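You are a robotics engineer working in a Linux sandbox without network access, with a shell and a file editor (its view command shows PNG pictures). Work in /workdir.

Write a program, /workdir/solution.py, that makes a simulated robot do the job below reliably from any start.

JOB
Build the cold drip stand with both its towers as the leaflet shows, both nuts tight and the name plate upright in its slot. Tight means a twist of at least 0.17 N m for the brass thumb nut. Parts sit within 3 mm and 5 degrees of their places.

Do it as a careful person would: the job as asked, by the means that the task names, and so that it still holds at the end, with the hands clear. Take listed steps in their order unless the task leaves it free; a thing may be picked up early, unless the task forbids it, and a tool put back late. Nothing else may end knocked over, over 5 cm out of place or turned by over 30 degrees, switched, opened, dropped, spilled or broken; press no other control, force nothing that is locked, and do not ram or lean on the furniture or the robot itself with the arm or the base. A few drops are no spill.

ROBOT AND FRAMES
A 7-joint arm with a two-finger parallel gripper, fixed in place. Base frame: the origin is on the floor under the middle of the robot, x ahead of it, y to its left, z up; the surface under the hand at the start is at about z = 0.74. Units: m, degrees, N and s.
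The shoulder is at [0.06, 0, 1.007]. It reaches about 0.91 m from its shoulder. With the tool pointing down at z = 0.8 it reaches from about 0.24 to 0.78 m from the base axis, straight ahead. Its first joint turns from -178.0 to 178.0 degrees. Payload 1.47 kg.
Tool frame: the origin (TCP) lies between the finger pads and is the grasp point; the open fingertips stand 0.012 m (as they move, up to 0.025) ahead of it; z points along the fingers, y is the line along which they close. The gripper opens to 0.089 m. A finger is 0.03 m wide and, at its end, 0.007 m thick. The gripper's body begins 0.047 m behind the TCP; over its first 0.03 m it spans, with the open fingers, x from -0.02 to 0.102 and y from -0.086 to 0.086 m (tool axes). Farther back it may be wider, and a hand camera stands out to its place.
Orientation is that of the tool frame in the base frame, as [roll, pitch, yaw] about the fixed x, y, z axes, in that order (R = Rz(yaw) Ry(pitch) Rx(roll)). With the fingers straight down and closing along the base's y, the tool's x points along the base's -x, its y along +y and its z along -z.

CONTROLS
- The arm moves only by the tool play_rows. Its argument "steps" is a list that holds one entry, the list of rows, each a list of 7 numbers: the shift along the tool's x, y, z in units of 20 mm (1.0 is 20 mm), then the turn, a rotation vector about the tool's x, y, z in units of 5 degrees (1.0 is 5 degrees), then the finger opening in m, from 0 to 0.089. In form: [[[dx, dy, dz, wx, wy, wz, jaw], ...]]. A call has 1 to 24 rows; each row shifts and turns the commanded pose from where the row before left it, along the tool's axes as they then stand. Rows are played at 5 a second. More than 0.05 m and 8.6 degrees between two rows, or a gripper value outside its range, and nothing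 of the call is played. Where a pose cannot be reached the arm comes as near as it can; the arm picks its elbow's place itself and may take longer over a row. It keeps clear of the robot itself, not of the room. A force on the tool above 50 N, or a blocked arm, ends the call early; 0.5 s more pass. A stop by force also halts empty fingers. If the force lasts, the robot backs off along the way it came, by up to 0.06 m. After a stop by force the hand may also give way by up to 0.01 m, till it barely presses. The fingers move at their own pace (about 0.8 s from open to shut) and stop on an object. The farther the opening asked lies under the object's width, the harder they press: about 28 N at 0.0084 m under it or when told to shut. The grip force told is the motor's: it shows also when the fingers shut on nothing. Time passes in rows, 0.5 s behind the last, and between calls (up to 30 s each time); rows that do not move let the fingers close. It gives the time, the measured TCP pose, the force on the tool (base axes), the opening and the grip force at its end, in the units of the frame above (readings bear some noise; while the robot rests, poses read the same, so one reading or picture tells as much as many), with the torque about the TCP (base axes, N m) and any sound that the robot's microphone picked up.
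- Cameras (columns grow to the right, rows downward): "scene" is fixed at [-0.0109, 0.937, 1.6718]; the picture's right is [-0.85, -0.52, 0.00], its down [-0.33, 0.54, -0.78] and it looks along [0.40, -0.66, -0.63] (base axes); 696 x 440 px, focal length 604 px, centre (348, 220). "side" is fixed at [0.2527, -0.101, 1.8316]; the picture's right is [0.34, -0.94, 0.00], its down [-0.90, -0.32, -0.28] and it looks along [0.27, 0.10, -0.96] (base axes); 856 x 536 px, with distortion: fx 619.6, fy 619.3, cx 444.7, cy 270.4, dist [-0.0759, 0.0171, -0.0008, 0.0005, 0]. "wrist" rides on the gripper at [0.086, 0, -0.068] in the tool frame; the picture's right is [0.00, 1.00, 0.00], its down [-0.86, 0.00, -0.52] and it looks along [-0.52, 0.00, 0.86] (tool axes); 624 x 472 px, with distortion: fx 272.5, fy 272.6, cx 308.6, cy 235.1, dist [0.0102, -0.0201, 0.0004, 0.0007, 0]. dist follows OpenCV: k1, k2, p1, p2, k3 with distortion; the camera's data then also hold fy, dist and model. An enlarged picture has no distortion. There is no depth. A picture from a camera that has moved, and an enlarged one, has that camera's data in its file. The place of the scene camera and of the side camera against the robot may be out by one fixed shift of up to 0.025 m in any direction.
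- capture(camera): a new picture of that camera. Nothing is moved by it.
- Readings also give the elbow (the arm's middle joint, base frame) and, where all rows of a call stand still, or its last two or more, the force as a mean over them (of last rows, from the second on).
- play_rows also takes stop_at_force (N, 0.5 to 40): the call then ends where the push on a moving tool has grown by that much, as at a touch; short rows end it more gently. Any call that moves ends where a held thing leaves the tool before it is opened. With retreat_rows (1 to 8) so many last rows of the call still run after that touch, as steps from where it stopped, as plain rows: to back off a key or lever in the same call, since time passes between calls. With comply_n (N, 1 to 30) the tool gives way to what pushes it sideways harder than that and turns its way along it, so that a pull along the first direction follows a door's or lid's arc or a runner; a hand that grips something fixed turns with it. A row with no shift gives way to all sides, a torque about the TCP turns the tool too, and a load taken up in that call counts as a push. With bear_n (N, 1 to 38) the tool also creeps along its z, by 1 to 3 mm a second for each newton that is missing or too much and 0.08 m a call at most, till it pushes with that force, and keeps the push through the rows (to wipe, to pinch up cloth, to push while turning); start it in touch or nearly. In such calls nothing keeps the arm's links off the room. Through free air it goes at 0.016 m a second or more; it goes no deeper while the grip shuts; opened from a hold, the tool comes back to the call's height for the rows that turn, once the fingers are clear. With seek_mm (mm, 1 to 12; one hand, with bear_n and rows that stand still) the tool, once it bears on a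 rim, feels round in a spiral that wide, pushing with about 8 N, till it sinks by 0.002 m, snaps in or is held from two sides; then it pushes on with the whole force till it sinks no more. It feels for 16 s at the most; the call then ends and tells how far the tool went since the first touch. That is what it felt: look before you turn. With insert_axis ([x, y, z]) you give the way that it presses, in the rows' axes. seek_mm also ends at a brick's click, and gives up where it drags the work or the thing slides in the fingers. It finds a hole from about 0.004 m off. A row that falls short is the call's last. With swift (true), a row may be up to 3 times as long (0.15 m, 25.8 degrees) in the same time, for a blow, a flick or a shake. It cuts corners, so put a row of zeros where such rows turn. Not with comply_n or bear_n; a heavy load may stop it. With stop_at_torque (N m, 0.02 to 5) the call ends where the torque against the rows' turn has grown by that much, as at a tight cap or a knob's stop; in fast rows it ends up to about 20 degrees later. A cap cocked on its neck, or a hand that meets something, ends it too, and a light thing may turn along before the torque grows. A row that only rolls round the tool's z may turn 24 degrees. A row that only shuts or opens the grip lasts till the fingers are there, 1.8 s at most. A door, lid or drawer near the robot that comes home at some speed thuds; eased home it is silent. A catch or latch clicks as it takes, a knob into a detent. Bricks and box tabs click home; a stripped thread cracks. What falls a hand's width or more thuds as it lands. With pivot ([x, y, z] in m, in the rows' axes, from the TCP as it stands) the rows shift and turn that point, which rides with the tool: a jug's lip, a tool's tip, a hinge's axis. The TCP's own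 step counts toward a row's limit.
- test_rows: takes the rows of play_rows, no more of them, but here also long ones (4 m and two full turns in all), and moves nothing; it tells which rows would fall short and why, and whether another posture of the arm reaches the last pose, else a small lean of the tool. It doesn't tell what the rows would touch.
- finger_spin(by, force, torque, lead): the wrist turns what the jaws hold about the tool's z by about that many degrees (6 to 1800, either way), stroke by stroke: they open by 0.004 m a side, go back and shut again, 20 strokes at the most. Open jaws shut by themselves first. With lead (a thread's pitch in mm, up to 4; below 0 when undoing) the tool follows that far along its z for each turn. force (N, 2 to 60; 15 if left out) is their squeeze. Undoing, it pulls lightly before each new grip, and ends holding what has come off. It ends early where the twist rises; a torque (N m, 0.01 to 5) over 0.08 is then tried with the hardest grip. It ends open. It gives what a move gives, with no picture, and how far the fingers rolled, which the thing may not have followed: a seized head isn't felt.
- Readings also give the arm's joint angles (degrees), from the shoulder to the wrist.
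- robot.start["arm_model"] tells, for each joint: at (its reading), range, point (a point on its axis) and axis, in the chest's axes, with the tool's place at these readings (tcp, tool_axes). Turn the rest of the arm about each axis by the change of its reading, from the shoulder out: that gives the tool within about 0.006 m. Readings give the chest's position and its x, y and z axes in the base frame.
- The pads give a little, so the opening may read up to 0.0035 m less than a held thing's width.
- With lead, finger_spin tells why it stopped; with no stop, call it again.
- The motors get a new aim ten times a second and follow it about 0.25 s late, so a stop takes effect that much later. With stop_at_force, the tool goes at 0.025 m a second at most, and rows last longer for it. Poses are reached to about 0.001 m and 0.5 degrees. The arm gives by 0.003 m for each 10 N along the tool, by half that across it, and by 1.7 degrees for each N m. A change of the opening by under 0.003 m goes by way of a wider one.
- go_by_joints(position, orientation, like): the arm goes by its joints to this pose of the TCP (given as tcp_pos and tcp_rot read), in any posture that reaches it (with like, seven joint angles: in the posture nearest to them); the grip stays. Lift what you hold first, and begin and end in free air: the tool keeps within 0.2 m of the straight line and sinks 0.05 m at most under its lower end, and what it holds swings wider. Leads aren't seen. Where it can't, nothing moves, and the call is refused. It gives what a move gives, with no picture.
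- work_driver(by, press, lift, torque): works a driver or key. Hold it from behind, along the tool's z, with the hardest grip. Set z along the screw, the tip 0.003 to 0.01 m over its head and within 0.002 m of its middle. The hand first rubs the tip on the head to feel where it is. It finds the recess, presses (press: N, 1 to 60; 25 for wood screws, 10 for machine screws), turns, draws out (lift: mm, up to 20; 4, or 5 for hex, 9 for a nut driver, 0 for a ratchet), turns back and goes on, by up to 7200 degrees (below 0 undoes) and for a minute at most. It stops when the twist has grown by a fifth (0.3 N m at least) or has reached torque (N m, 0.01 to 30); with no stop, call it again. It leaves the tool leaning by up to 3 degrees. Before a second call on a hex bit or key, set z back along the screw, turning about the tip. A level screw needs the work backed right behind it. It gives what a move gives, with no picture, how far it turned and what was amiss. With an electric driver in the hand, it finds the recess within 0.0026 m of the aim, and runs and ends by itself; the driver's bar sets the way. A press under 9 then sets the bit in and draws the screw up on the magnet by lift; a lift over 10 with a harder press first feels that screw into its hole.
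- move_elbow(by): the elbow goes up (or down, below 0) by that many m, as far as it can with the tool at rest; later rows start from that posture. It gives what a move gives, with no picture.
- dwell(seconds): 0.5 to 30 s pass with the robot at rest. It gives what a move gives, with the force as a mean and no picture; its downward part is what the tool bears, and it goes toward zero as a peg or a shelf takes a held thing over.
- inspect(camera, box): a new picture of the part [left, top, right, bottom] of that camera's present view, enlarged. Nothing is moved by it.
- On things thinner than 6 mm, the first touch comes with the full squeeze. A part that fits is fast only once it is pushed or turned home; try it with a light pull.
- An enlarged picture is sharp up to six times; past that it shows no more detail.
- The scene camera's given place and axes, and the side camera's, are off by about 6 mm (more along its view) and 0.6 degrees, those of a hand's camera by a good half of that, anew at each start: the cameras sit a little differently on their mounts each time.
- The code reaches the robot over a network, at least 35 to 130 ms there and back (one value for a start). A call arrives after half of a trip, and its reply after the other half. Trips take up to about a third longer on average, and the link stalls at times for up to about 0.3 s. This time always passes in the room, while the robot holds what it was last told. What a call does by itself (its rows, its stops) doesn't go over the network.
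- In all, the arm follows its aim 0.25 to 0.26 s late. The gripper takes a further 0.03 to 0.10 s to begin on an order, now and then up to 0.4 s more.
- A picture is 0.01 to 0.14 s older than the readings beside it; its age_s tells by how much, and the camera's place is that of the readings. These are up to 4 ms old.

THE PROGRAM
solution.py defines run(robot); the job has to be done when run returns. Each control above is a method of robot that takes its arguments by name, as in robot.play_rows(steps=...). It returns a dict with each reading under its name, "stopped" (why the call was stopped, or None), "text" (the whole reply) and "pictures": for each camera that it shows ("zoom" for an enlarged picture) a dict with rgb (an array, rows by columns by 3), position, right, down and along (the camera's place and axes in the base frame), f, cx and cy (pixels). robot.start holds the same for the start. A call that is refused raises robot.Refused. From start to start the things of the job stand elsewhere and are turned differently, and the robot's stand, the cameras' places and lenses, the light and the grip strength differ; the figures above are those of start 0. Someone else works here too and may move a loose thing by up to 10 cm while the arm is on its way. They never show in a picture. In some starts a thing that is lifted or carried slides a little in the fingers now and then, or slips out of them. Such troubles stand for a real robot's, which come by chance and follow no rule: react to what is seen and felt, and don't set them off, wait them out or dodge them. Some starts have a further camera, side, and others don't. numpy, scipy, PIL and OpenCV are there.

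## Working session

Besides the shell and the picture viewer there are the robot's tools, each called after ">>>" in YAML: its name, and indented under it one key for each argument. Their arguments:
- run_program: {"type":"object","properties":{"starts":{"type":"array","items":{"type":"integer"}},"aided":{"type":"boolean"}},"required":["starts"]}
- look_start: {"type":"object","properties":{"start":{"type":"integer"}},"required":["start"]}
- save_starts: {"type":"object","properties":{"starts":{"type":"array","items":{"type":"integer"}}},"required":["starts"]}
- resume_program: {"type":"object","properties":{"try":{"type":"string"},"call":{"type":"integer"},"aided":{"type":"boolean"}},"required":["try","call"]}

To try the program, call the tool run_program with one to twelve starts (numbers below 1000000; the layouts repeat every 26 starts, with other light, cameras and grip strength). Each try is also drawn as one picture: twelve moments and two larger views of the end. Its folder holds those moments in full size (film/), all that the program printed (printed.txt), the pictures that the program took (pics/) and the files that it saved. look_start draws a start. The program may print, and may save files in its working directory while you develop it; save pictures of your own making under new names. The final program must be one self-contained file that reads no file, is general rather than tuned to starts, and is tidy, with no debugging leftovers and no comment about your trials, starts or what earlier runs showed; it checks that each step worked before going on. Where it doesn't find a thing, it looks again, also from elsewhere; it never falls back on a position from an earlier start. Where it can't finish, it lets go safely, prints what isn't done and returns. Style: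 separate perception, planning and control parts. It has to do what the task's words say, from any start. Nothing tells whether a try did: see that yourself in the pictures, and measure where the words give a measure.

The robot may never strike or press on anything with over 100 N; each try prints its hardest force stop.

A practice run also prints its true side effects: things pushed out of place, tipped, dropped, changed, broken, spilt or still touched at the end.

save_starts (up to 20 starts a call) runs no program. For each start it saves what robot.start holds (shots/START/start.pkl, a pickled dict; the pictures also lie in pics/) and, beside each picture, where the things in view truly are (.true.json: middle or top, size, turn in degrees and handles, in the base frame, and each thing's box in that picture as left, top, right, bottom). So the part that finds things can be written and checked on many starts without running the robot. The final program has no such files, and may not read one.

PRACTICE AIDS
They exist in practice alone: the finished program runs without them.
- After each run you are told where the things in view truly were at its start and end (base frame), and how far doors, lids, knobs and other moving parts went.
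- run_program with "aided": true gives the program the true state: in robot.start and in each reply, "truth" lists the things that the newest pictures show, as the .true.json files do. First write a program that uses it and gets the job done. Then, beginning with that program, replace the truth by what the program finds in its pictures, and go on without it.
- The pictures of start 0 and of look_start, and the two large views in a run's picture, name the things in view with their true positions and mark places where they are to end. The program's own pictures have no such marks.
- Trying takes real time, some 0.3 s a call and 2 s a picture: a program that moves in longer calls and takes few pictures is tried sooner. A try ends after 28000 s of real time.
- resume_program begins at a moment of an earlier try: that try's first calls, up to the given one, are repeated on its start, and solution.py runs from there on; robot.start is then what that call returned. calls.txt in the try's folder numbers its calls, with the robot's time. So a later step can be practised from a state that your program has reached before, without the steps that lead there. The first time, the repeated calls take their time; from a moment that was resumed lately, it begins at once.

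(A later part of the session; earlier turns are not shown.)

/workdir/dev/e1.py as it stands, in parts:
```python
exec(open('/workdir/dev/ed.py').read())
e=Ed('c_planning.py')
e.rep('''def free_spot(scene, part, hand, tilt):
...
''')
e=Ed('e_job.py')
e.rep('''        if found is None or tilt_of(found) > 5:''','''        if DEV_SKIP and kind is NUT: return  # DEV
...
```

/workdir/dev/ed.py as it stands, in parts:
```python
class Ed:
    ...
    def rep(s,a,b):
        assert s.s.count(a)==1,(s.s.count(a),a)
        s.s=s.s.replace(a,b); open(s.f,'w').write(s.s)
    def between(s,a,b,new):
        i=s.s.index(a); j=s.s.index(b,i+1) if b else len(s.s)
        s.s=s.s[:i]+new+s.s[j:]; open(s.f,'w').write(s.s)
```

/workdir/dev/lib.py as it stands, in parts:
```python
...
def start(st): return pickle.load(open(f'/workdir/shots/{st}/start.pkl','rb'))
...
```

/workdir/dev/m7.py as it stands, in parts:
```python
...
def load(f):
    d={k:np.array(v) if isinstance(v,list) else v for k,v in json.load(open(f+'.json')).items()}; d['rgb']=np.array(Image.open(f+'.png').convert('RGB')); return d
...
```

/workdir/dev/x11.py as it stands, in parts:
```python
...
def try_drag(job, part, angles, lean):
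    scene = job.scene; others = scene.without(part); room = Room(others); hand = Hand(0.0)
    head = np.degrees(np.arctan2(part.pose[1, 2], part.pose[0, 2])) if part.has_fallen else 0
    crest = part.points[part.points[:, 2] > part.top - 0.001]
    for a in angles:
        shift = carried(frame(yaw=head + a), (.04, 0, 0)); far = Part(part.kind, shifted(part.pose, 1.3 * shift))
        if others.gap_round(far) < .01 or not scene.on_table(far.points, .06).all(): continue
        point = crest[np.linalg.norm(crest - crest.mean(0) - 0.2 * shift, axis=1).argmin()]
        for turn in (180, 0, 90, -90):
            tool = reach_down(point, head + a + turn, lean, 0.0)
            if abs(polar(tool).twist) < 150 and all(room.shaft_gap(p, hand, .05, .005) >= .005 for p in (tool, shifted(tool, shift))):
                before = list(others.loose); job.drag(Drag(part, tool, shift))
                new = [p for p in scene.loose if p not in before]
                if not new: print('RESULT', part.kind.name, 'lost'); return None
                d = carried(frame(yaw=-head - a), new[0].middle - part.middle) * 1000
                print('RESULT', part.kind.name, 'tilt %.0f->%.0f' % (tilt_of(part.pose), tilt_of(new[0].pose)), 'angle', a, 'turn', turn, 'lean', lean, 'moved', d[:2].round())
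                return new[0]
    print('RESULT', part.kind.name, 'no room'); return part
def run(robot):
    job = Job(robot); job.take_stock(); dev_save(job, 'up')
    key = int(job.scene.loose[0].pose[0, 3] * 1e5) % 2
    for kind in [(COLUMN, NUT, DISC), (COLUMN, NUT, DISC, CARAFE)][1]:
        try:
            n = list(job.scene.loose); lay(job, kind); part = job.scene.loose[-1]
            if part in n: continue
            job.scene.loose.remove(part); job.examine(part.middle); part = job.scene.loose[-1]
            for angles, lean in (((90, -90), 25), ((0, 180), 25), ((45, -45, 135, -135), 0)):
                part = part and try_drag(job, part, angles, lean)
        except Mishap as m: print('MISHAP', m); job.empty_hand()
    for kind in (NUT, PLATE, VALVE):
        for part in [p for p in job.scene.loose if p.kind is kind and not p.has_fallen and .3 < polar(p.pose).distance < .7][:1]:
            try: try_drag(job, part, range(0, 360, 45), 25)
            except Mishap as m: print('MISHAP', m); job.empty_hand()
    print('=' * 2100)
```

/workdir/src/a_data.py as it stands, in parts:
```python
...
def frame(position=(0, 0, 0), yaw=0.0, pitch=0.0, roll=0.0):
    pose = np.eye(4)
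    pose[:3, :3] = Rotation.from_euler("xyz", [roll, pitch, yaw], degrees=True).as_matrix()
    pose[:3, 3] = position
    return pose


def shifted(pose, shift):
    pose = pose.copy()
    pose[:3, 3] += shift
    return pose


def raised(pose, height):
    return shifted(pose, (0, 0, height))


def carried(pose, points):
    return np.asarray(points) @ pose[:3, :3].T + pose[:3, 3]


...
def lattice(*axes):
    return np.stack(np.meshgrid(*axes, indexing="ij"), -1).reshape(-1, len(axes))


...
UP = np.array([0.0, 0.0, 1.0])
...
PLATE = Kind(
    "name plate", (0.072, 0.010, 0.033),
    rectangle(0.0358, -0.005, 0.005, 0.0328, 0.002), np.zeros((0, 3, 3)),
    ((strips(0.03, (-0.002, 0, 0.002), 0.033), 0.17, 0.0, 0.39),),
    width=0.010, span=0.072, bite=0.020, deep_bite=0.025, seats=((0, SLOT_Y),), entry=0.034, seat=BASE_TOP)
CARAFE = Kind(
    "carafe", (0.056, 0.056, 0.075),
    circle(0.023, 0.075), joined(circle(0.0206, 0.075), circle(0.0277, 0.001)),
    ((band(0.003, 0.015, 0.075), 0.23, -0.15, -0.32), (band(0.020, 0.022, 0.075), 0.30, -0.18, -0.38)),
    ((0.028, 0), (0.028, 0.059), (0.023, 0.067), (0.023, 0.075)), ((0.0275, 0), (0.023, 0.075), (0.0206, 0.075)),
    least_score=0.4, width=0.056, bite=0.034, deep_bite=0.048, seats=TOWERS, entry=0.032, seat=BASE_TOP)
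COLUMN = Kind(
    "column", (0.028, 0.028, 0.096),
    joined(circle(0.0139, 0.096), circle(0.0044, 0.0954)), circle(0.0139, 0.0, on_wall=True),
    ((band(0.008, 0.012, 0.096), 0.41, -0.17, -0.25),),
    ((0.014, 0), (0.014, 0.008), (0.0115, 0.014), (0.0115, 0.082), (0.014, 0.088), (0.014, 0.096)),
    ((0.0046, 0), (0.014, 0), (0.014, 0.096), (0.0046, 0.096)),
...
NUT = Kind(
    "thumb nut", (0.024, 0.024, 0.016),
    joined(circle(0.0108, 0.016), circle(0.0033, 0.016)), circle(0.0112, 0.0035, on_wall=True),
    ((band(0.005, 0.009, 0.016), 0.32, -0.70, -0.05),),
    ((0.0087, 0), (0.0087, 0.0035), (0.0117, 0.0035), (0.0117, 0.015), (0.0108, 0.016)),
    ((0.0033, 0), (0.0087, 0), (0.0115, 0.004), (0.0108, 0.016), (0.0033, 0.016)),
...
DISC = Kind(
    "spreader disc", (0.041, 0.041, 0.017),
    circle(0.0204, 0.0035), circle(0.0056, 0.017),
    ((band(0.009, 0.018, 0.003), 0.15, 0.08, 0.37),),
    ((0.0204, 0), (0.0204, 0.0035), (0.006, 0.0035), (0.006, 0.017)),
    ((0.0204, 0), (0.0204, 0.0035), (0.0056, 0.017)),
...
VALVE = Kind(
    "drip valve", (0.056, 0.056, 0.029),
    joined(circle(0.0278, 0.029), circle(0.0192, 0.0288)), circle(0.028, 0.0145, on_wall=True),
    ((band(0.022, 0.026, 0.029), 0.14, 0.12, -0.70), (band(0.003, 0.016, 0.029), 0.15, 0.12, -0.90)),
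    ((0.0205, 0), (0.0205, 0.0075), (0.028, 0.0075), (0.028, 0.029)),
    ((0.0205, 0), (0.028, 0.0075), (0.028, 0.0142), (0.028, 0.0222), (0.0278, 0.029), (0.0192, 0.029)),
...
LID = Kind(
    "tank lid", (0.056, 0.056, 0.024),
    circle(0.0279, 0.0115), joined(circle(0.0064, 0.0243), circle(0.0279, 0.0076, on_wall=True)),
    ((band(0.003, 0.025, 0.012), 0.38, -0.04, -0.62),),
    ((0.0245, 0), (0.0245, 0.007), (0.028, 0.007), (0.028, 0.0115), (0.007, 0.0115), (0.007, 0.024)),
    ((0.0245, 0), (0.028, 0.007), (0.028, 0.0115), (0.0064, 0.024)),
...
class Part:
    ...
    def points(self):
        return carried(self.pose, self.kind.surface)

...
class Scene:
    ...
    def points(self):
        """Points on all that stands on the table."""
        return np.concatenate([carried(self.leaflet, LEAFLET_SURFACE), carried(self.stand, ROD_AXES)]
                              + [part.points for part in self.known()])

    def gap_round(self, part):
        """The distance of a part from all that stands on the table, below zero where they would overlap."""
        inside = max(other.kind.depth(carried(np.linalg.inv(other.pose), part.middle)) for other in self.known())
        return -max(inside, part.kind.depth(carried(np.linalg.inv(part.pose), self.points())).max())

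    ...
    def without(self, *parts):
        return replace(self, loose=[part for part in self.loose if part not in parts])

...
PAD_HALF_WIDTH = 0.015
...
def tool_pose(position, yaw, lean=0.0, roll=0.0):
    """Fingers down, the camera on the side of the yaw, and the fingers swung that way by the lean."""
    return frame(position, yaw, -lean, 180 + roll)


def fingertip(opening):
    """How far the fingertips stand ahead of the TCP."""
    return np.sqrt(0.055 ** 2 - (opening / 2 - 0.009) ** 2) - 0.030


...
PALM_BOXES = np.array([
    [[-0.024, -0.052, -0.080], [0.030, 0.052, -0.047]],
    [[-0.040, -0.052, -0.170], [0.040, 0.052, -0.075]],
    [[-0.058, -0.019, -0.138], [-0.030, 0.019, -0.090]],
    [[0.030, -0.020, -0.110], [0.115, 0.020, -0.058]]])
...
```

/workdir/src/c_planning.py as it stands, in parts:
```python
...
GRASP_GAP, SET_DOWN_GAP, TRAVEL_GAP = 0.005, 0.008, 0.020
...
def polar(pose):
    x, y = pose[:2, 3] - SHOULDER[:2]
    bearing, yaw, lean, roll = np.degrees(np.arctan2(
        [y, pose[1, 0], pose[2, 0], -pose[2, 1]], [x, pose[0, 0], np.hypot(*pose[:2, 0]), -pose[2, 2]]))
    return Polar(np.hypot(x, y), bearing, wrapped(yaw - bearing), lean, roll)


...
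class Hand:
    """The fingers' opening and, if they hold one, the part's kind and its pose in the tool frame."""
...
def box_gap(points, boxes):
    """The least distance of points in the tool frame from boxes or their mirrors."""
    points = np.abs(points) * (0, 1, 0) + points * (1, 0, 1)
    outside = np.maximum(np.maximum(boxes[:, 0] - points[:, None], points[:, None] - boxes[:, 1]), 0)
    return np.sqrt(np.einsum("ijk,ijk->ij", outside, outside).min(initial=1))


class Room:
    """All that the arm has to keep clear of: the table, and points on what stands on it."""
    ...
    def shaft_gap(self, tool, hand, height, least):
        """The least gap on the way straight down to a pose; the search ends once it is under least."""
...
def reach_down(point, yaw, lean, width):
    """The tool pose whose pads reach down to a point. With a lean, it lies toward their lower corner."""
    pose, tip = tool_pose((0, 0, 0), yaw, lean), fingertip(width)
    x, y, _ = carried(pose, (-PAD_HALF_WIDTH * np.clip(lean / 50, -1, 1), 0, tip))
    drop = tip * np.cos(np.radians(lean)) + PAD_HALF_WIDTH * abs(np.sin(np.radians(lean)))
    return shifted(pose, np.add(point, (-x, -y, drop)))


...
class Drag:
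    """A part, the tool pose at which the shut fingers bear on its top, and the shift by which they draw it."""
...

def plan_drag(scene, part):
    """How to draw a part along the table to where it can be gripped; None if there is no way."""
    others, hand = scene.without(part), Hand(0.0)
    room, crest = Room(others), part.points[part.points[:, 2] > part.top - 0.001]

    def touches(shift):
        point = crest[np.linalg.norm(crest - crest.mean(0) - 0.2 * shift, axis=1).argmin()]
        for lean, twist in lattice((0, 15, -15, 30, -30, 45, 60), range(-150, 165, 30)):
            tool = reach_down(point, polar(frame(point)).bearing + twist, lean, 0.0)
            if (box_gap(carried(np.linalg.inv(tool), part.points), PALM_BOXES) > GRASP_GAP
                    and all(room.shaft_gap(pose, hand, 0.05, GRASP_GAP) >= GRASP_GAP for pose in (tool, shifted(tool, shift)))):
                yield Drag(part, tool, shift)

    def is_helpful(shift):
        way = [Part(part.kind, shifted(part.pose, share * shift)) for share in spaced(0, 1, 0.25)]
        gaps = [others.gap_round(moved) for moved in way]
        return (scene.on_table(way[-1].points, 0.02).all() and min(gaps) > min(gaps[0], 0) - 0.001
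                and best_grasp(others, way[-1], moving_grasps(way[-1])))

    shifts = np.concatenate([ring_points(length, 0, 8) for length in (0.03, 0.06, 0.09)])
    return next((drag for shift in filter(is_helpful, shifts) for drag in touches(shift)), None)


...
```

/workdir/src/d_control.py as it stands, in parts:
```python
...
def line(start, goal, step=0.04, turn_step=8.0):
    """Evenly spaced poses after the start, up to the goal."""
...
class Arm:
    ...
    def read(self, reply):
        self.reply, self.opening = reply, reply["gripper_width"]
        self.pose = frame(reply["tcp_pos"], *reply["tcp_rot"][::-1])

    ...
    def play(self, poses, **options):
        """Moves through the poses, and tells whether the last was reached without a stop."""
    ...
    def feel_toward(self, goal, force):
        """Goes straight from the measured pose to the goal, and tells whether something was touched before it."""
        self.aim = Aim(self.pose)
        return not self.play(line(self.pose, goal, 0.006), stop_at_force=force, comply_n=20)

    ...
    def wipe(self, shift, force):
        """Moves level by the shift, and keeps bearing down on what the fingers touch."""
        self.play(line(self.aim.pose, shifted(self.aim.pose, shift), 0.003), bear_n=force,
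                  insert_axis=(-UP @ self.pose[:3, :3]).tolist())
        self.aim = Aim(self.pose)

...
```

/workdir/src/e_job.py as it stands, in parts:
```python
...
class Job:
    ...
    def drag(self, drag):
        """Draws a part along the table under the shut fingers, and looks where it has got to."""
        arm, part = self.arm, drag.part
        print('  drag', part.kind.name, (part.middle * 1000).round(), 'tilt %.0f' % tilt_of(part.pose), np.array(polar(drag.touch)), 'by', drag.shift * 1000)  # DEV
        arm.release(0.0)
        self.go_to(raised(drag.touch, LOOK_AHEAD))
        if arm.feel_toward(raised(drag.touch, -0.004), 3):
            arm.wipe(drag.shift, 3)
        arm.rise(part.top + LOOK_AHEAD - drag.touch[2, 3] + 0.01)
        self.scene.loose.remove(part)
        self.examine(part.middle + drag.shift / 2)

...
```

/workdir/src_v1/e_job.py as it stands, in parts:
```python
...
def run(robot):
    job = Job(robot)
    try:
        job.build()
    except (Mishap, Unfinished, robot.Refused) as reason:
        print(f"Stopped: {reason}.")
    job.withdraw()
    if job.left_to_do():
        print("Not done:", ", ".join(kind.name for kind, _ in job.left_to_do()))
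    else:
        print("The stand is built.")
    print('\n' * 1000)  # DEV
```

```bash
cd /workdir; grep -h "^RESULT\|^LAID\|^MISHAP\|no grasp" runs/033_start[89]/printed.txt; grep -h -A9 "^  drag" runs/033_start9/printed.txt | grep "drag\|wipe\|feel" | cut -c1-170 | head -42
```

```text
LAID column [ 94.43 460.63 754.  ] tilt 90
RESULT column no room
RESULT column tilt 90->90 angle 0 turn 180 lean 25 moved [ 4. -0.]
RESULT column no room
LAID thumb nut [287.58 516.13 751.45] tilt 90
RESULT thumb nut tilt 90->90 angle 90 turn 180 lean 25 moved [-0.  0.]
RESULT thumb nut no room
RESULT thumb nut tilt 90->90 angle 45 turn 180 lean 0 moved [ -6. -15.]
MISHAP the arm didn't get where it was going (None)
LAID column [ 284.47 -324.54  753.52] tilt 90
RESULT column no room
RESULT column tilt 90->90 angle 0 turn 180 lean 25 moved [7. 0.]
RESULT column tilt 90->90 angle 45 turn 0 lean 0 moved [32. -0.]
LAID thumb nut [ 340.45 -268.66  751.56] tilt 90
RESULT thumb nut tilt 90->90 angle 90 turn 180 lean 25 moved [ 7. -0.]
RESULT thumb nut tilt 90->90 angle 0 turn 180 lean 25 moved [-0.  0.]
RESULT thumb nut tilt 90->90 angle -45 turn 180 lean 0 moved [78. 13.]
LAID spreader disc [ 434.22 -174.33  750.06] tilt 138
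RESULT spreader disc no room
RESULT spreader disc tilt 0->0 angle 180 turn 180 lean 25 moved [-1.  0.]
RESULT spreader disc tilt 0->0 angle 45 turn 180 lean 0 moved [40. -0.]
LAID carafe [621.   -71.86 768.  ] tilt 90
RESULT carafe tilt 90->90 angle 90 turn 0 lean 25 moved [21.  0.]
RESULT carafe tilt 90->90 angle 180 turn 180 lean 25 moved [ 0. -0.]
RESULT carafe tilt 90->90 angle 45 turn 0 lean 0 moved [4. 4.]
RESULT thumb nut tilt 0->0 angle 0 turn 180 lean 25 moved [1. 1.]
RESULT name plate tilt 0->0 angle 45 turn 180 lean 25 moved [ -2. -11.]
RESULT drip valve tilt 0->0 angle 0 turn 180 lean 25 moved [8. 9.]
  drag column [ 284. -324.  754.] tilt 90 [  0.41 -61.1  115.85  25.    -0.  ] by [-23.09 -32.67   0.  ]
   feel_toward t106 n4 [ 259.1 -360.7  794.4] err [ 0.5 -0.9  2.1] F [0.6, 0.7, 0.2] w 0.0/22 J3 -32 J7 -151 stopped in row 4: the force on the tool changed by as much as
   wipe        t109 n14 [ 236.8 -393.7  781. ] err [  0.8  -0.3 -13.4] F [-0.2, 0.4, 0.0] w 0.0/23 J3 -31 J7 -155  
  drag column [ 280. -330.  754.] tilt 90 [  0.41 -61.5  -18.65   0.    -0.  ] by [  6.84 -39.41   0.  ]
   feel_toward t140 n5 [ 257.1 -363.4  790.2] err [ 0.2 -0.7  1.9] F [0.0, 0.8, 1.2] w 0.1/19 J3 -1 J7 18 stopped in row 5: the force on the tool changed by as much as wa
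   wipe        t144 n14 [ 264.  -403.2  790.2] err [ 0.1 -0.4  0. ] F [0.1, 1.7, 3.7] w 0.1/22 J3 -2 J7 16  
  drag thumb nut [ 341. -268.  752.] tilt 90 [  0.38 -43.6   20.72  25.    -0.  ] by [-36.85  15.55   0.  ]
   feel_toward t206 n4 [ 339.6 -265.5  790.5] err [ 0.9 -0.1  2.8] F [-1.0, -0.4, 0.6] w 0.1/23 J3 -62 J7 -99 stopped in row 4: the force on the tool changed by as much a
   wipe        t209 n14 [ 302.7 -250.   778.3] err [ -0.   -0.1 -12.2] F [-0.2, 0.1, -0.4] w 0.1/22 J3 -62 J7 -115  
  drag thumb nut [ 335. -265.  752.] tilt 90 [  0.38 -42.5  -70.65  25.    -0.  ] by [15.72 36.78  0.  ]
   feel_toward t242 n4 [ 338.8 -255.5  788.3] err [ 0.1 -0.1  0.6] F [-0.3, -0.4, -0.2] w 0.0/23 J3 51 J7 126 stopped in row 4: the force on the tool changed by as much a
   wipe        t246 n14 [ 355.1 -218.5  775. ] err [  0.6   0.2 -13.3] F [1.2, 0.0, -0.5] w 0.0/22 J3 52 J7 134  
  drag thumb nut [ 334. -265.  752.] tilt 90 [   0.38  -43.02 -115.21   -0.     -0.  ] by [37.15 14.84  0.  ]
   feel_toward t275 n5 [ 336.7 -258.9  784.5] err [-0.4 -0.3  0.8] F [1.1, 0.0, 0.3] w 0.0/22 J3 -7 J7 114  
  drag spreader disc [ 468. -152.  748.] tilt 0 [  0.43 -21.26  21.26  25.    -0.  ] by [-40.   0.   0.]
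   feel_toward t347 n5 [ 460.2 -155.4  781.9] err [0.3 0.2 0.6] F [0.5, -0.3, 0.7] w 0.0/22 J3 2 J7 -97  
  drag spreader disc [ 469. -152.  748.] tilt 0 [   0.44  -19.62 -115.38    0.     -0.  ] by [28.28 28.28  0.  ]
   feel_toward t377 n5 [ 471.1 -146.2  781.1] err [0.3 0.3 3.8] F [-0.7, 0.6, 0.5] w 0.0/19 J3 13 J7 120 stopped in row 5: the force on the tool changed by as much as was
   wipe        t380 n14 [ 499.8 -118.3  781.2] err [ 0.4 -0.4  0.1] F [-0.3, 0.1, 3.4] w 0.0/22 J3 13 J7 125  
  drag carafe [625. -71. 768.] tilt 90 [ 0.57 -6.42 18.87 25.   -0.  ] by [39.06  8.62  0.  ]
   feel_toward t448 n5 [624.1 -62.8 823.3] err [0.2 0.7 3.2] F [0.0, -0.7, 0.8] w 0.0/22 J3 8 J7 -46 stopped in row 5: the force on the tool changed by as much as was ask
   wipe        t451 n14 [663.2 -53.6 817.6] err [ 0.   0.6 -5.7] F [0.8, -0.9, -0.1] w 0.0/20 J3 5 J7 -41  
  drag carafe [646. -67. 768.] tilt 90 [  0.58  -4.85 -72.41  25.    -0.  ] by [-8.82 39.02  0.  ]
   feel_toward t479 n5 [637.8 -48.9 823.4] err [0.  0.1 3.3] F [-1.2, -0.3, 0.3] w 0.2/18 J3 -31 J7 91 stopped in row 5: the force on the tool changed by as much as was a
   wipe        t483 n14 [628.6  -9.8 814.9] err [-0.4  0.1 -8.5] F [0.7, 0.1, -0.3] w 0.2/19 J3 -30 J7 95  
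  drag carafe [646. -67. 768.] tilt 90 [  0.59  -6.3  -26.21   0.    -0.  ] by [ 33.73 -21.5    0.  ]
   feel_toward t510 n5 [649.8 -64.8 819.4] err [0.4 0.3 3.4] F [-0.1, 0.6, 0.5] w 0.0/22 J3 1 J7 27 stopped in row 5: the force on the tool changed by as much as was aske
   wipe        t513 n14 [684.3 -86.8 817.6] err [ 0.8 -0.5 -1.8] F [-0.7, 0.6, 0.6] w 0.0/22 J3 1 J7 25  
  drag thumb nut [ 244. -265.  748.] tilt 0 [   0.33  -53.89 -126.11   25.     -0.  ] by [40.  0.  0.]
   feel_toward t540 n5 [ 252.4 -263.5  783.5] err [-0.4  0.8  3.2] F [-0.7, 0.5, 1.1] w 0.0/22 J3 -5 J7 153 stopped in row 5: the force on the tool changed by as much as 
   wipe        t544 n14 [ 292.7 -264.   769.6] err [  0.3  -0.5 -13.9] F [-0.4, -0.4, 0.3] w 0.0/23 J3 -3 J7 155  
  drag name plate [526. -67. 756.] tilt 0 [   0.47   -7.05 -127.95   25.     -0.  ] by [28.28 28.28  0.  ]
   feel_toward t575 n5 [530.9 -57.5 800.2] err [0.8 0.7 2.9] F [0.6, 0.7, 1.5] w 0.2/20 J3 33 J7 158 stopped in row 5: the force on the tool changed by as much as was ask
   wipe        t578 n14 [559.1 -29.4 783.5] err [ -0.1  -0.2 -16.7] F [0.3, 0.4, 0.3] w 0.2/20 J3 32 J7 161  
  drag drip valve [ 165. -362.  754.] tilt 0 [   0.38  -72.51 -107.49   25.     -0.  ] by [40.  0.  0.]
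   feel_toward t617 n4 [ 173.8 -364.9  793.1] err [-0.9 -0.7 -0.2] F [-0.1, 0.6, 0.5] w 0.0/19 J3 -11 J7 138  
```

```bash
cd /workdir; cat > /tmp/e4.py <<'E'
exec(open('/workdir/dev/ed.py').read())
e=Ed('c_planning.py')
e.between('def plan_drag(','    def is_helpful','''def touch_pose(point, yaw, lean):
    """The tool pose at which the lowest edge of the shut fingertips lies on a point."""
    pose = tool_pose((0, 0, 0), yaw, lean)
    return shifted(pose, point - carried(pose, (-PAD_HALF_WIDTH * np.sign(lean), 0, fingertip(0.0))))


def plan_drag(scene, part):
    """How to draw a part along the table to where it can be gripped; None if there is no way."""
    others, hand = scene.without(part), Hand(0.0)
    room, crest = Room(others), part.points[part.points[:, 2] > part.top - 0.0015]

    def touches(shift):
        for lead, lean, twist in lattice((0, 0.6), (0, 15, -15, 30, -30, 45, 60), range(-150, 165, 30)):
            point = crest.mean(0) + lead * (crest[(crest @ shift).argmax()] - crest.mean(0))
            tool = touch_pose(point, polar(frame(point)).bearing + twist, lean)
            if (box_gap(carried(np.linalg.inv(tool), part.points), PALM_BOXES) > GRASP_GAP
                    and all(room.shaft_gap(pose, hand, 0.05, GRASP_GAP) >= GRASP_GAP for pose in (tool, shifted(tool, shift)))):
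                yield Drag(part, tool, shift)

''')
e=Ed('d_control.py')
e.rep('''        self.play(line(self.aim.pose, shifted(self.aim.pose, shift), 0.003), bear_n=force,
                  insert_axis=(-UP @ self.pose[:3, :3]).tolist())''','''        poses = [self.aim.pose] * 3 + line(self.aim.pose, shifted(self.aim.pose, shift), np.linalg.norm(shift) / 20)
        self.play(poses, bear_n=force, insert_axis=(-UP @ self.pose[:3, :3]).tolist())''')
e=Ed('e_job.py')
e.rep('''        if arm.feel_toward(raised(drag.touch, -0.004), 3):
            arm.wipe(drag.shift, 3)''','''        if arm.feel_toward(raised(drag.touch, -0.007), 3):
            arm.wipe(drag.shift, 4)''')
E
python3 /tmp/e4.py; python3 - <<'E'
s=open('/workdir/dev/x11.py').read()
s=s.replace("point = crest[np.linalg.norm(crest - crest.mean(0) - 0.2 * shift, axis=1).argmin()]","point = crest.mean(0)").replace("tool = reach_down(point, head + a + turn, lean, 0.0)","tool = touch_pose(point, head + a + turn, lean)").replace("part.top - 0.001]","part.top - 0.0015]")
s=s.replace("(COLUMN, NUT, DISC, CARAFE)][1]","(COLUMN, NUT, CARAFE)][1]").replace("((45, -45, 135, -135), 0))","((45, -45, 135, -135), 45))").replace("(NUT, PLATE, VALVE):","(NUT, DISC, LID):").replace("others.gap_round(far) < .01","others.gap_round(far) < .004")
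s=s.replace("print('=' * 2100)","print('\\n'.join(['=' * 20] * 100))")
open('/workdir/dev/x11.py','w').write(s)
E
python3 build.py dev extra=dev/x11.py && echo built; grep -n -B12 "didn't get where" runs/031_start56/printed.txt | cut -c1-190 | tail -9
```

```text
built
478-   shot 87
479-    locate brew glass [433.1 513.5] shift 1.2 score 0.87 colour 1.2
480-   _play2      t577 n2 [433.1 514.1 831.8] err [-0.   0.6 -0.1] F [0.4, -0.3, 0.4] w 72.1/0 J3 2 J7 -30  
481-   _play2      t579 n6 [432.9 513.9 797. ] err [-0.2  0.4 -0.6] F [0.6, 0.4, 0.2] w 72.1/0 J3 2 J7 -30  
482-   _play2      t580 n1 [433.1 514.1 798.4] err [0.1 0.3 1.2] F [-0.2, 0.1, 1.5] w 56.0/28 J3 2 J7 -30  
483-   _play2      t582 n5 [433.1 513.6 846.2] err [ 0.1 -0.3  0.2] F [-0.3, -0.9, -0.1] w 56.0/28 J3 2 J7 -30  
484-DROP brew glass [398. 423. 928.] height 154 t 585 
485-   _play2      t586 n3 [391.1 410.2 953.2] err [-0.1  0.3  0. ] F [0.1, 0.0, -0.4] w 55.9/28 J3 10 J7 -82  
486:Looking again: the arm didn't get where it was going (None).
```

>>> run_program:
  starts: [9,11]
  aided: true

```text
start 9: the program ran to its end; ended at 241 s after 115 calls; force stops 0; side effects: none; picture: runs/034_start9/film.png
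truly, at the start (base frame, m): amber carafe middle [0.726, -0.13, 0.777], turned 49.0 degrees; wooden column middle [0.762, -0.26, 0.788], turned 33.0 degrees; clear brew glass middle [0.574, 0.08, 0.774], turned 65.0 degrees; steel filter basket middle [0.66, 0.123, 0.762], turned 151.0 degrees; white spreader disc middle [0.581, -0.386, 0.748], turned -115.0 degrees; black drip valve middle [0.855, 0.024, 0.754], turned 165.0 degrees; blue water tank middle [0.868, -0.244, 0.769], turned -162.0 degrees; wooden tank lid middle [0.629, -0.154, 0.752], turned 49.0 degrees; amber carafe middle [0.291, -0.687, 0.777], turned 137.0 degrees; wooden column middle [0.285, -0.329, 0.788], turned -35.0 degrees; clear brew glass middle [0.217, -0.477, 0.774], turned 169.0 degrees; steel filter basket middle [0.644, -0.315, 0.762], turned -59.0 degrees; white spreader disc middle [0.39, -0.575, 0.748], turned 110.0 degrees; black drip valve middle [0.164, -0.362, 0.754], turned 0.0 degrees; blue water tank middle [0.342, -0.487, 0.769], turned 144.0 degrees; wooden tank lid middle [0.487, -0.456, 0.752], turned 37.0 degrees
truly, at the end (base frame, m): amber carafe middle [0.726, -0.13, 0.777], turned 49.0 degrees; wooden column middle [0.762, -0.26, 0.788], turned 33.0 degrees; clear brew glass middle [0.574, 0.08, 0.774], turned 65.0 degrees; steel filter basket middle [0.66, 0.123, 0.762], turned 151.0 degrees; white spreader disc middle [0.581, -0.386, 0.748], turned -115.0 degrees; black drip valve middle [0.855, 0.024, 0.754], turned 165.0 degrees; blue water tank middle [0.868, -0.244, 0.769], turned -162.0 degrees; wooden tank lid middle [0.629, -0.154, 0.752], turned 49.0 degrees; amber carafe middle [0.291, -0.687, 0.777], turned 137.0 degrees; wooden column middle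 [0.277, -0.329, 0.753], turned -40.0 degrees; clear brew glass middle [0.217, -0.477, 0.774], turned 169.0 degrees; steel filter basket middle [0.644, -0.315, 0.762], turned -59.0 degrees; white spreader disc middle [0.39, -0.575, 0.748], turned 110.0 degrees; black drip valve middle [0.164, -0.362, 0.754], turned 0.0 degrees; blue water tank middle [0.342, -0.487, 0.769], turned 144.0 degrees; wooden tank lid middle [0.487, -0.456, 0.752], turned 37.0 degrees

   travel      t238 n24 [ 478.2 -256.9  924.5] err [-46.1 -24.8   0.2] F [-0.7, 0.1, -0.2] w 0.0/23 J3 110 J7 -176  
MISHAP the arm didn't get where it was going (None)
   set_jaw     t239 n1 [ 478.  -255.9  925.7] err [-0.2  1.   1.2] F [-0.3, 0.0, -0.4] w 12.2/0 J3 110 J7 -175  
   rise        t241 n12 [ 476.8 -254.4  946.5] err [ -1.3   1.8 -28.8] F [-0.2, -0.1, 0.0] w 12.2/0 J3 110 J7 -175  
====================
====================
====================
====================
====================
====================
====================
====================
====================
====================
====================
====================
====================
====================
====================
====================
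====================
====================
====================
====================
====================
====================
====================
====================
====================
====================
====================
====================
====================
====================
====================
====================
====================
====================
====================
====================
====================
====================
====================
====================
====================
====================
====================
====================
====================
====================
====================
====================
====================
====================
====================
====================
====================
====================
====================
====================
====================
====================
====================
====================
====================
====================
====================
====================
====================
====================
====================
====================
====================
====================
====================
====================
====================
====================
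====================
====================
====================
====================
====================
====================
====================
====================
====================
====================
====================
====================
====================
====================
====================
====================
====================
====================
====================
====================
====================
====================
====================
====================
====================
====================

start 11: the program ran to its end; ended at 430 s after 185 calls; force stops 0; side effects: none; picture: runs/034_start11/film.png
truly, at the start (base frame, m): amber carafe middle [0.641, 0.384, 0.777], turned 10.0 degrees; wooden column middle [0.368, 0.205, 0.788], turned -32.0 degrees; clear brew glass middle [0.608, 0.549, 0.774], turned 12.0 degrees; steel filter basket middle [0.411, 0.394, 0.762], turned 6.0 degrees; white spreader disc middle [0.423, 0.292, 0.748], turned 6.0 degrees; black drip valve middle [0.304, 0.545, 0.754], turned -152.0 degrees; blue water tank middle [0.611, 0.256, 0.769], turned -159.0 degrees; wooden tank lid middle [0.466, 0.501, 0.752], turned -70.0 degrees; amber carafe middle [0.649, -0.351, 0.777], turned 145.0 degrees; wooden column middle [0.652, 0.089, 0.788], turned -164.0 degrees; clear brew glass middle [0.782, -0.217, 0.774], turned -66.0 degrees; steel filter basket middle [0.551, -0.138, 0.762], turned -133.0 degrees; white spreader disc middle [0.262, -0.096, 0.748], turned 54.0 degrees; black drip valve middle [0.393, -0.104, 0.754], turned 120.0 degrees; blue water tank middle [0.464, -0.251, 0.769], turned 79.0 degrees; wooden tank lid middle [0.329, -0.261, 0.752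], turned -41.0 degrees
truly, at the end (base frame, m): amber carafe middle [0.641, 0.384, 0.777], turned 10.0 degrees; wooden column middle [0.353, 0.238, 0.753], turned 176.0 degrees; clear brew glass middle [0.608, 0.549, 0.774], turned 12.0 degrees; steel filter basket middle [0.411, 0.394, 0.762], turned 6.0 degrees; white spreader disc middle [0.463, 0.287, 0.748], turned 6.0 degrees; black drip valve middle [0.304, 0.545, 0.754], turned -152.0 degrees; blue water tank middle [0.611, 0.256, 0.769], turned -159.0 degrees; wooden tank lid middle [0.504, 0.505, 0.752], turned -70.0 degrees; amber carafe middle [0.617, -0.334, 0.767], turned -54.0 degrees; wooden column middle [0.652, 0.089, 0.788], turned -164.0 degrees; clear brew glass middle [0.782, -0.217, 0.774], turned -66.0 degrees; steel filter basket middle [0.551, -0.138, 0.762], turned -133.0 degrees; white spreader disc middle [0.262, -0.096, 0.748], turned 54.0 degrees; black drip valve middle [0.393, -0.104, 0.754], turned 120.0 degrees; blue water tank middle [0.464, -0.251, 0.769], turned 79.0 degrees; wooden tank lid middle [0.329, -0.261, 0.752], turned -41.0 degrees
lying tank lid [486.2 501.4 752. ] 0.91/0 [504. 506. 752.]
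    lying tank lid [503.7 505.1 752. ] 0.91/0 [504. 506. 752.]
    patches thumb nut [([0.5040000081062317, 0.5049999952316284], 0.91)]
    lying thumb nut [486.2 501.4 752. ] 0.17/171 [505. 507. 748.] | -
    lying thumb nut [503.7 505.1 748. ] 0.19/180 [506. 507. 748.] | -
RESULT tank lid tilt 0->0 angle 0 turn 0 lean 25 moved [37.  4.]
====================
====================
====================
====================
====================
====================
====================
====================
====================
====================
====================
====================
====================
====================
====================
====================
====================
====================
====================
====================
====================
====================
====================
====================
====================
====================
====================
====================
====================
====================
====================
====================
====================
====================
====================
====================
====================
====================
====================
====================
====================
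====================
====================
====================
====================
====================
====================
====================
====================
====================
====================
====================
====================
====================
====================
====================
====================
====================
====================
====================
====================
====================
====================
====================
====================
====================
====================
====================
====================
====================
====================
====================
====================
====================
====================
====================
====================
====================
====================
====================
====================
====================
====================
====================
====================
====================
====================
====================
====================
====================
====================
====================
====================
====================
====================
====================
====================
====================
====================
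====================
```

```bash
cd /workdir; grep -h "^RESULT\|^LAID\|^MISHAP\|no grasp" runs/034_start11/printed.txt; grep -h "^RESULT\|^LAID\|^MISHAP\|no grasp" runs/034_start9/printed.txt | head -5;  grep -h -A9 "^  drag" runs/034_start11/printed.txt | grep "drag\|wipe" | cut -c1-130 | head -24; grep -B7 -A7 -m1 "^MISHAP" runs/034_start9/printed.txt | cut -c1-170
```

```text
LAID column [365.81 216.15 754.  ] tilt 90
RESULT column no room
RESULT column tilt 90->90 angle 0 turn 180 lean 25 moved [36. -0.]
RESULT column tilt 90->90 angle 45 turn 0 lean 45 moved [  5. -16.]
MISHAP the thumb nut slipped out of the fingers
LAID carafe [ 593.75 -304.71  767.82] tilt 90
RESULT carafe tilt 90->90 angle 90 turn 0 lean 25 moved [21. -0.]
RESULT carafe tilt 90->90 angle 0 turn 180 lean 25 moved [-1. -0.]
RESULT carafe tilt 90->90 angle 45 turn 0 lean 45 moved [9. 8.]
RESULT thumb nut tilt 0->0 angle 0 turn 0 lean 25 moved [28. -1.]
RESULT spreader disc tilt 0->0 angle 0 turn 180 lean 25 moved [41. -5.]
RESULT tank lid tilt 0->0 angle 0 turn 0 lean 25 moved [37.  4.]
LAID column [ 284.19 -324.05  753.52] tilt 90
RESULT column tilt 90->90 angle -90 turn 0 lean 25 moved [7. 1.]
RESULT column tilt 90->90 angle 0 turn 180 lean 25 moved [37. 12.]
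MISHAP the arm didn't get where it was going (None)
MISHAP the arm didn't get where it was going (None)
  drag column [365. 219. 754.] tilt 90 [   0.37   35.21 -111.05   25.     -0.  ] by [-9.78 38.79  0.  ]
   wipe        t109 n24 [356.7 253.  791.7] err [ 0.6 -1.   0.1] F [1.0, -1.8, 3.6] w 0.2/17 J3 27 J7 150  
  drag column [356. 254. 754.] tilt 90 [  0.39  41.52 -72.27  45.    -0.  ] by [ 34.38 -20.45   0.  ]
   wipe        t140 n23 [385.4 236.9 780.8] err [ -0.2  -0.4 -10.3] F [-0.7, 0.2, 1.1] w 0.0/18 J3 109 J7 105  
  drag carafe [ 596. -308.  768.] tilt 90 [  0.62 -29.31 -20.49  25.    -0.  ] by [ 25.82 -30.55   0.  ]
   wipe        t250 n24 [ 630.9 -335.4  814.9] err [-0.   1.7 -8.6] F [1.0, -0.9, 0.4] w 0.0/17 J3 -9 J7 34  
  drag carafe [ 609. -324.  768.] tilt 90 [  0.64 -29.57  70.13  25.    -0.  ] by [-30.39 -26.01   0.  ]
   wipe        t278 n23 [ 588.3 -341.9  818.9] err [ 0.3  0.8 -4.5] F [0.1, 0.3, 0.8] w 0.0/19 J3 22 J7 -91  
  drag carafe [ 610. -324.  768.] tilt 90 [  0.64 -29.27 -65.04  45.    -0.  ] by [ -3.01 -39.89   0.  ]
   wipe        t313 n24 [ 615.  -350.5  818.7] err [ 1.   1.4 -4.1] F [0.4, -0.2, 2.8] w 0.0/18 J3 -48 J7 90  
  drag thumb nut [ 656. -114.  748.] tilt 0 [  0.61 -10.73  10.73  25.    -0.  ] by [40.  0.  0.]
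   wipe        t348 n24 [ 700.7 -114.   784.4] err [ 0.8 -0.9  1.1] F [0.3, -2.1, 3.8] w 0.0/17 J3 13 J7 -8  
  drag spreader disc [422. 293. 748.] tilt 0 [  0.46  39.2  140.8   25.    -0.  ] by [40.  0.  0.]
   wipe        t377 n23 [459.2 292.9 785.2] err [ 0.1  0.8 -0.1] F [-1.2, -0.3, 5.9] w 0.0/17 J3 48 J7 -134  
  drag tank lid [466. 501. 752.] tilt 0 [  0.65  50.75 -50.75  25.    -0.  ] by [40.  0.  0.]
   wipe        t417 n24 [508.  502.5 792.4] err [-1.9  1.4  0.2] F [-1.0, 1.6, 3.1] w 0.0/17 J3 -18 J7 67  
   rise        t182 n2 [ 269.6 -316.   791. ] err [-1.   1.6 -2.5] F [0.5, 0.2, 0.6] w 0.1/21 J3 26 J7 -2  
   set_jaw     t184 n1 [ 269.4 -315.9  791.1] err [-0.5  0.6 -0.7] F [-0.9, -0.9, 0.3] w 88.9/0 J3 26 J7 -2  
   travel      t188 n18 [ 274.3 -342.2  939.4] err [ 0.6 -0.1 -0.6] F [0.5, -0.6, -1.3] w 88.9/0 J3 12 J7 -86  
   shot 21
   travel      t191 n13 [ 273.8 -342.   939.5] err [ 0.1  0.1 -0.5] F [1.0, 0.0, 0.3] w 88.9/0 J3 49 J7 -162  
   shot 22
   travel      t194 n7 [ 274.4 -341.3 1127.5] err [  0.7   0.8 -12.5] F [-0.1, -0.2, 0.1] w 88.9/0 J3 18 J7 -175  
MISHAP the arm didn't get where it was going (None)
   set_jaw     t194 n1 [ 274.5 -341.4 1127.5] err [ 0.1 -0.1  0. ] F [-0.1, -0.5, -0.5] w 88.9/0 J3 18 J7 -175  
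   rise        t195 n12 [ 274.5 -341.3 1128.6] err [  0.    0.1 -48.9] F [0.2, 0.1, -0.6] w 88.9/0 J3 18 J7 -175  
   travel      t196 n23 [ 275.6 -338.5 1127.5] err [-48.1 -70.8 323.4] F [0.1, -0.1, 0.2] w 39.7/0 J3 18 J7 -172  
MISHAP the arm didn't get where it was going (None)
   set_jaw     t197 n1 [ 275.6 -338.5 1127.4] err [ 0.   0.  -0.1] F [-0.2, -1.1, 0.0] w 51.7/0 J3 18 J7 -172  
   rise        t201 n12 [ 267.8 -327.2 1156. ] err [ -7.8  11.3 -21.4] F [0.5, -0.6, 0.2] w 51.7/0 J3 18 J7 -172  
   travel      t202 n24 [ 267.8 -327.2 1156. ] err [-427.6 -164.4  277.1] F [0.0, -0.9, 0.0] w 71.9/0 J3 18 J7 -172  
```

```bash
cd /workdir; awk '/^LAID column/{f=1} f' runs/034_start9/printed.txt | grep "^  drag\|J3\|straighten" | sed 's/err \[[^]]*\] F \[[^]]*\]//' | cut -c1-150 | head -34 | tail -27; python3 - <<'E'
import pickle
s=pickle.load(open('/workdir/shots/0/start.pkl','rb'))
print([(j['at'],j['range']) for j in s['arm_model']['joints']] if 'joints' in s['arm_model'] else s['arm_model'])
E
grep -h "straighten" runs/0[23]*/printed.txt | wc -l;  grep -h "straighten" runs/0[23]*/printed.txt | awk '{gsub(/[\[\],]/,""); if ($6>60||$6<-60||$13>20||$13<-20||$11>20||$11<-20) print}' | head -20
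```

```text
   set_jaw     t101 n1 [ 283.1 -323.   938.9]  w 0.0/23 J3 -24 J7 -85  
   travel      t106 n22 [ 284.4 -322.6  817.3]  w 0.0/23 J3 -48 J7 -67  
   feel_toward t108 n5 [ 285.6 -324.   791.7]  w 0.0/23 J3 -57 J7 -97 stopped in row 5: the force on the tool changed by as much as was aske 
   wipe        t114 n24 [ 317.6 -346.7  769.1]  w 0.0/22 J3 -52 J7 -100  
   rise        t115 n2 [ 317.4 -347.9  770.4]  w 0.0/22 J3 -52 J7 -99  
   set_jaw     t116 n1 [ 318.  -347.1  770.5]  w 88.8/0 J3 -52 J7 -99  
   travel      t120 n14 [ 318.9 -346.1 1140.1]  w 88.8/0 J3 -26 J7 -14  
    straighten [-23.9, -8.4, -26.4, 96.6, -3.6, 90.8, -14.2] [-51.9, -7.4, -1.3, 96.6, 0.0, 90.6, -17.3] 121.2
   travel      t125 n15 [ 298.8 -333.   940.2]  w 88.8/0 J3 3 J7 90  
   travel      t128 n13 [ 298.8 -332.3  939.6]  w 88.8/0 J3 -6 J7 1  
   travel      t131 n13 [ 298.  -332.5  940.9]  w 88.8/0 J3 -10 J7 -88  
  drag column [ 289. -324.  754.] tilt 90 [  0.4  -54.33 108.6   25.    -0.  ] by [-23.36 -32.47   0.  ]
   set_jaw     t135 n1 [ 298.1 -332.5  940.9]  w 0.0/19 J3 -10 J7 -88  
   travel      t138 n11 [ 288.7 -322.4  815.8]  w 0.0/19 J3 -20 J7 -141  
   feel_toward t140 n5 [ 290.9 -321.4  791.6]  w 0.0/22 J3 -19 J7 -144 stopped in row 5: the force on the tool changed by as much as was aske 
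   wipe        t145 n24 [ 268.5 -353.1  791.5]  w 0.0/22 J3 -20 J7 -148  
   rise        t146 n2 [ 267.7 -353.3  791.7]  w 0.0/19 J3 -20 J7 -147  
   set_jaw     t148 n1 [ 267.6 -352.4  791. ]  w 88.5/0 J3 -20 J7 -147  
   travel      t153 n24 [ 274.7 -345.1  928. ]  w 88.5/0 J3 9 J7 38  
   travel      t155 n8 [ 277.2 -342.3  939.8]  w 88.5/0 J3 15 J7 87  
   travel      t159 n13 [ 277.4 -341.8  940.9]  w 88.5/0 J3 5 J7 -1  
   travel      t162 n13 [ 276.6 -342.3  939.9]  w 88.5/0 J3 0 J7 -90  
  drag column [ 277. -362.  754.] tilt 90 [  0.42 -58.74 -22.2   45.    -0.  ] by [-6.3 39.5  0. ]
   set_jaw     t166 n1 [ 276.7 -342.3  939.9]  w 0.1/21 J3 0 J7 -90  
   travel      t171 n24 [ 277.  -353.1  884.7]  w 0.1/20 J3 8 J7 -36  
   travel      t174 n10 [ 277.2 -356.8  814.5]  w 0.1/20 J3 24 J7 -11  
   feel_toward t176 n5 [ 276.7 -355.4  791.2]  w 0.1/20 J3 23 J7 -7 stopped in row 5: the force on the tool changed by as much as was aske 
{'at': [-48.7, -1.18, -1.37, 107.72, 0.02, 73.45, 129.86], 'range': [[-175.0, 175.0], [-116.0, 118.0], [-175.0, 175.0], [-3.0, 181.0], [-175.0, 175.0], [-95.0, 178.0], [-175.0, 175.0]], 'point': [[0.06, 0.0, 0.0], [0.06, 0.0, 0.0], [0.056, 0.0045, 0.2929], [0.0897, -0.0357, 0.294], [0.3146, -0.3044, 0.2708], [0.3146, -0.3044, 0.2708], [0.3634, -0.3627, 0.1738]], 'axis': [[0.0, 0.0, 1.0], [0.7513, 0.6599, 0.0], [-0.0136, 0.0155, 0.9998], [0.7669, 0.6418, 0.0005], [0.6153, -0.7351, -0.2846], [0.767, 0.6417, 0.0008], [0.0008, 0.0003, -1.0]], 'slides': [False, False, False, False, False, False, False], 'tcp': [0.3636, -0.3626, 0.024], 'tool_axes': [[-1.0, -0.0009, -0.0008], [-0.0009, 1.0, 0.0003], [0.0008, 0.0003, -1.0]]}
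664
    straighten -14.0 1.5 -42.4 87.1 0.8 91.6 -95.0 -14.0 1.5 -42.4 87.1 0.8 91.6 -95.0 190.7
    straighten -54.2 3.3 -39.0 85.4 2.4 92.2 -94.0 -70.7 2.8 -21.6 85.4 1.4 92.2 -93.3 155.5
    straighten -1.3 -0.1 30.3 88.5 0.1 91.6 -60.7 -1.3 -0.2 30.3 88.5 0.1 91.6 -60.7 752.3
    straighten -33.1 -2.1 -50.6 90.2 -1.6 91.0 1.0 -56.0 -1.5 -28.5 90.2 -0.7 91.0 0.3 268.6
    straighten -48.3 -1.3 -36.2 89.5 -0.7 91.5 0.5 -48.3 -1.2 -36.2 89.4 -0.7 91.5 0.5 948.5
    straighten -35.9 -2.2 -47.7 90.2 -1.6 91.1 1.4 -61.8 -1.7 -22.6 90.3 -0.6 91.1 0.6 1171.5
    straighten -36.9 -1.9 -46.9 89.9 -1.4 91.4 1.1 -60.0 -1.4 -24.5 89.8 -0.5 91.5 0.5 1283.5
    straighten 43.5 29.0 -90.1 78.9 29.6 99.8 128.8 -1.1 7.3 -21.8 80.0 2.9 93.5 147.5 267.5
    straighten 49.2 1.8 -46.0 87.2 1.4 91.6 -1.0 31.7 1.4 -28.0 87.2 0.8 91.6 -0.6 915.2
    straighten 30.3 -2.0 48.3 89.8 1.6 91.3 -1.3 45.8 -1.6 33.3 89.7 1.0 91.4 -0.8 14.5
    straighten 46.9 0.7 33.3 88.0 -0.4 91.6 90.3 46.9 0.7 33.3 88.0 -0.4 91.6 90.3 255.9
    straighten 45.5 0.0 34.5 88.1 -0.2 92.0 0.2 45.5 0.0 34.5 88.1 -0.2 92.0 0.2 262.9
    straighten 44.7 0.2 35.1 88.1 0.0 91.6 -90.2 44.7 0.2 35.1 88.2 0.0 91.6 -90.2 297.8
    straighten 44.6 -0.2 34.8 88.5 0.0 91.6 89.6 44.6 -0.2 34.8 88.5 0.0 91.6 89.6 307.3
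    straighten 43.9 -0.4 35.4 88.9 0.3 91.6 -0.3 43.9 -0.4 35.4 88.9 0.3 91.6 -0.3 314.2
    straighten 43.3 -0.6 35.9 89.1 0.3 91.2 -90.5 43.4 -0.6 35.9 89.2 0.3 91.2 -90.5 328.9
    straighten 48.8 0.4 30.9 87.9 -0.3 91.8 0.3 48.8 0.4 30.9 87.9 -0.3 91.8 0.2 609.7
    straighten 47.1 0.0 32.5 88.3 0.0 91.8 -89.8 47.1 0.0 32.4 88.4 0.0 91.8 -89.8 626.0
    straighten 47.9 0.2 32.0 88.2 -0.3 91.5 0.1 47.9 0.2 32.0 88.2 -0.3 91.5 0.1 810.4
    straighten 46.9 0.2 33.2 88.4 -0.4 91.4 -89.5 46.9 0.2 33.2 88.4 -0.4 91.4 -89.5 824.1
```

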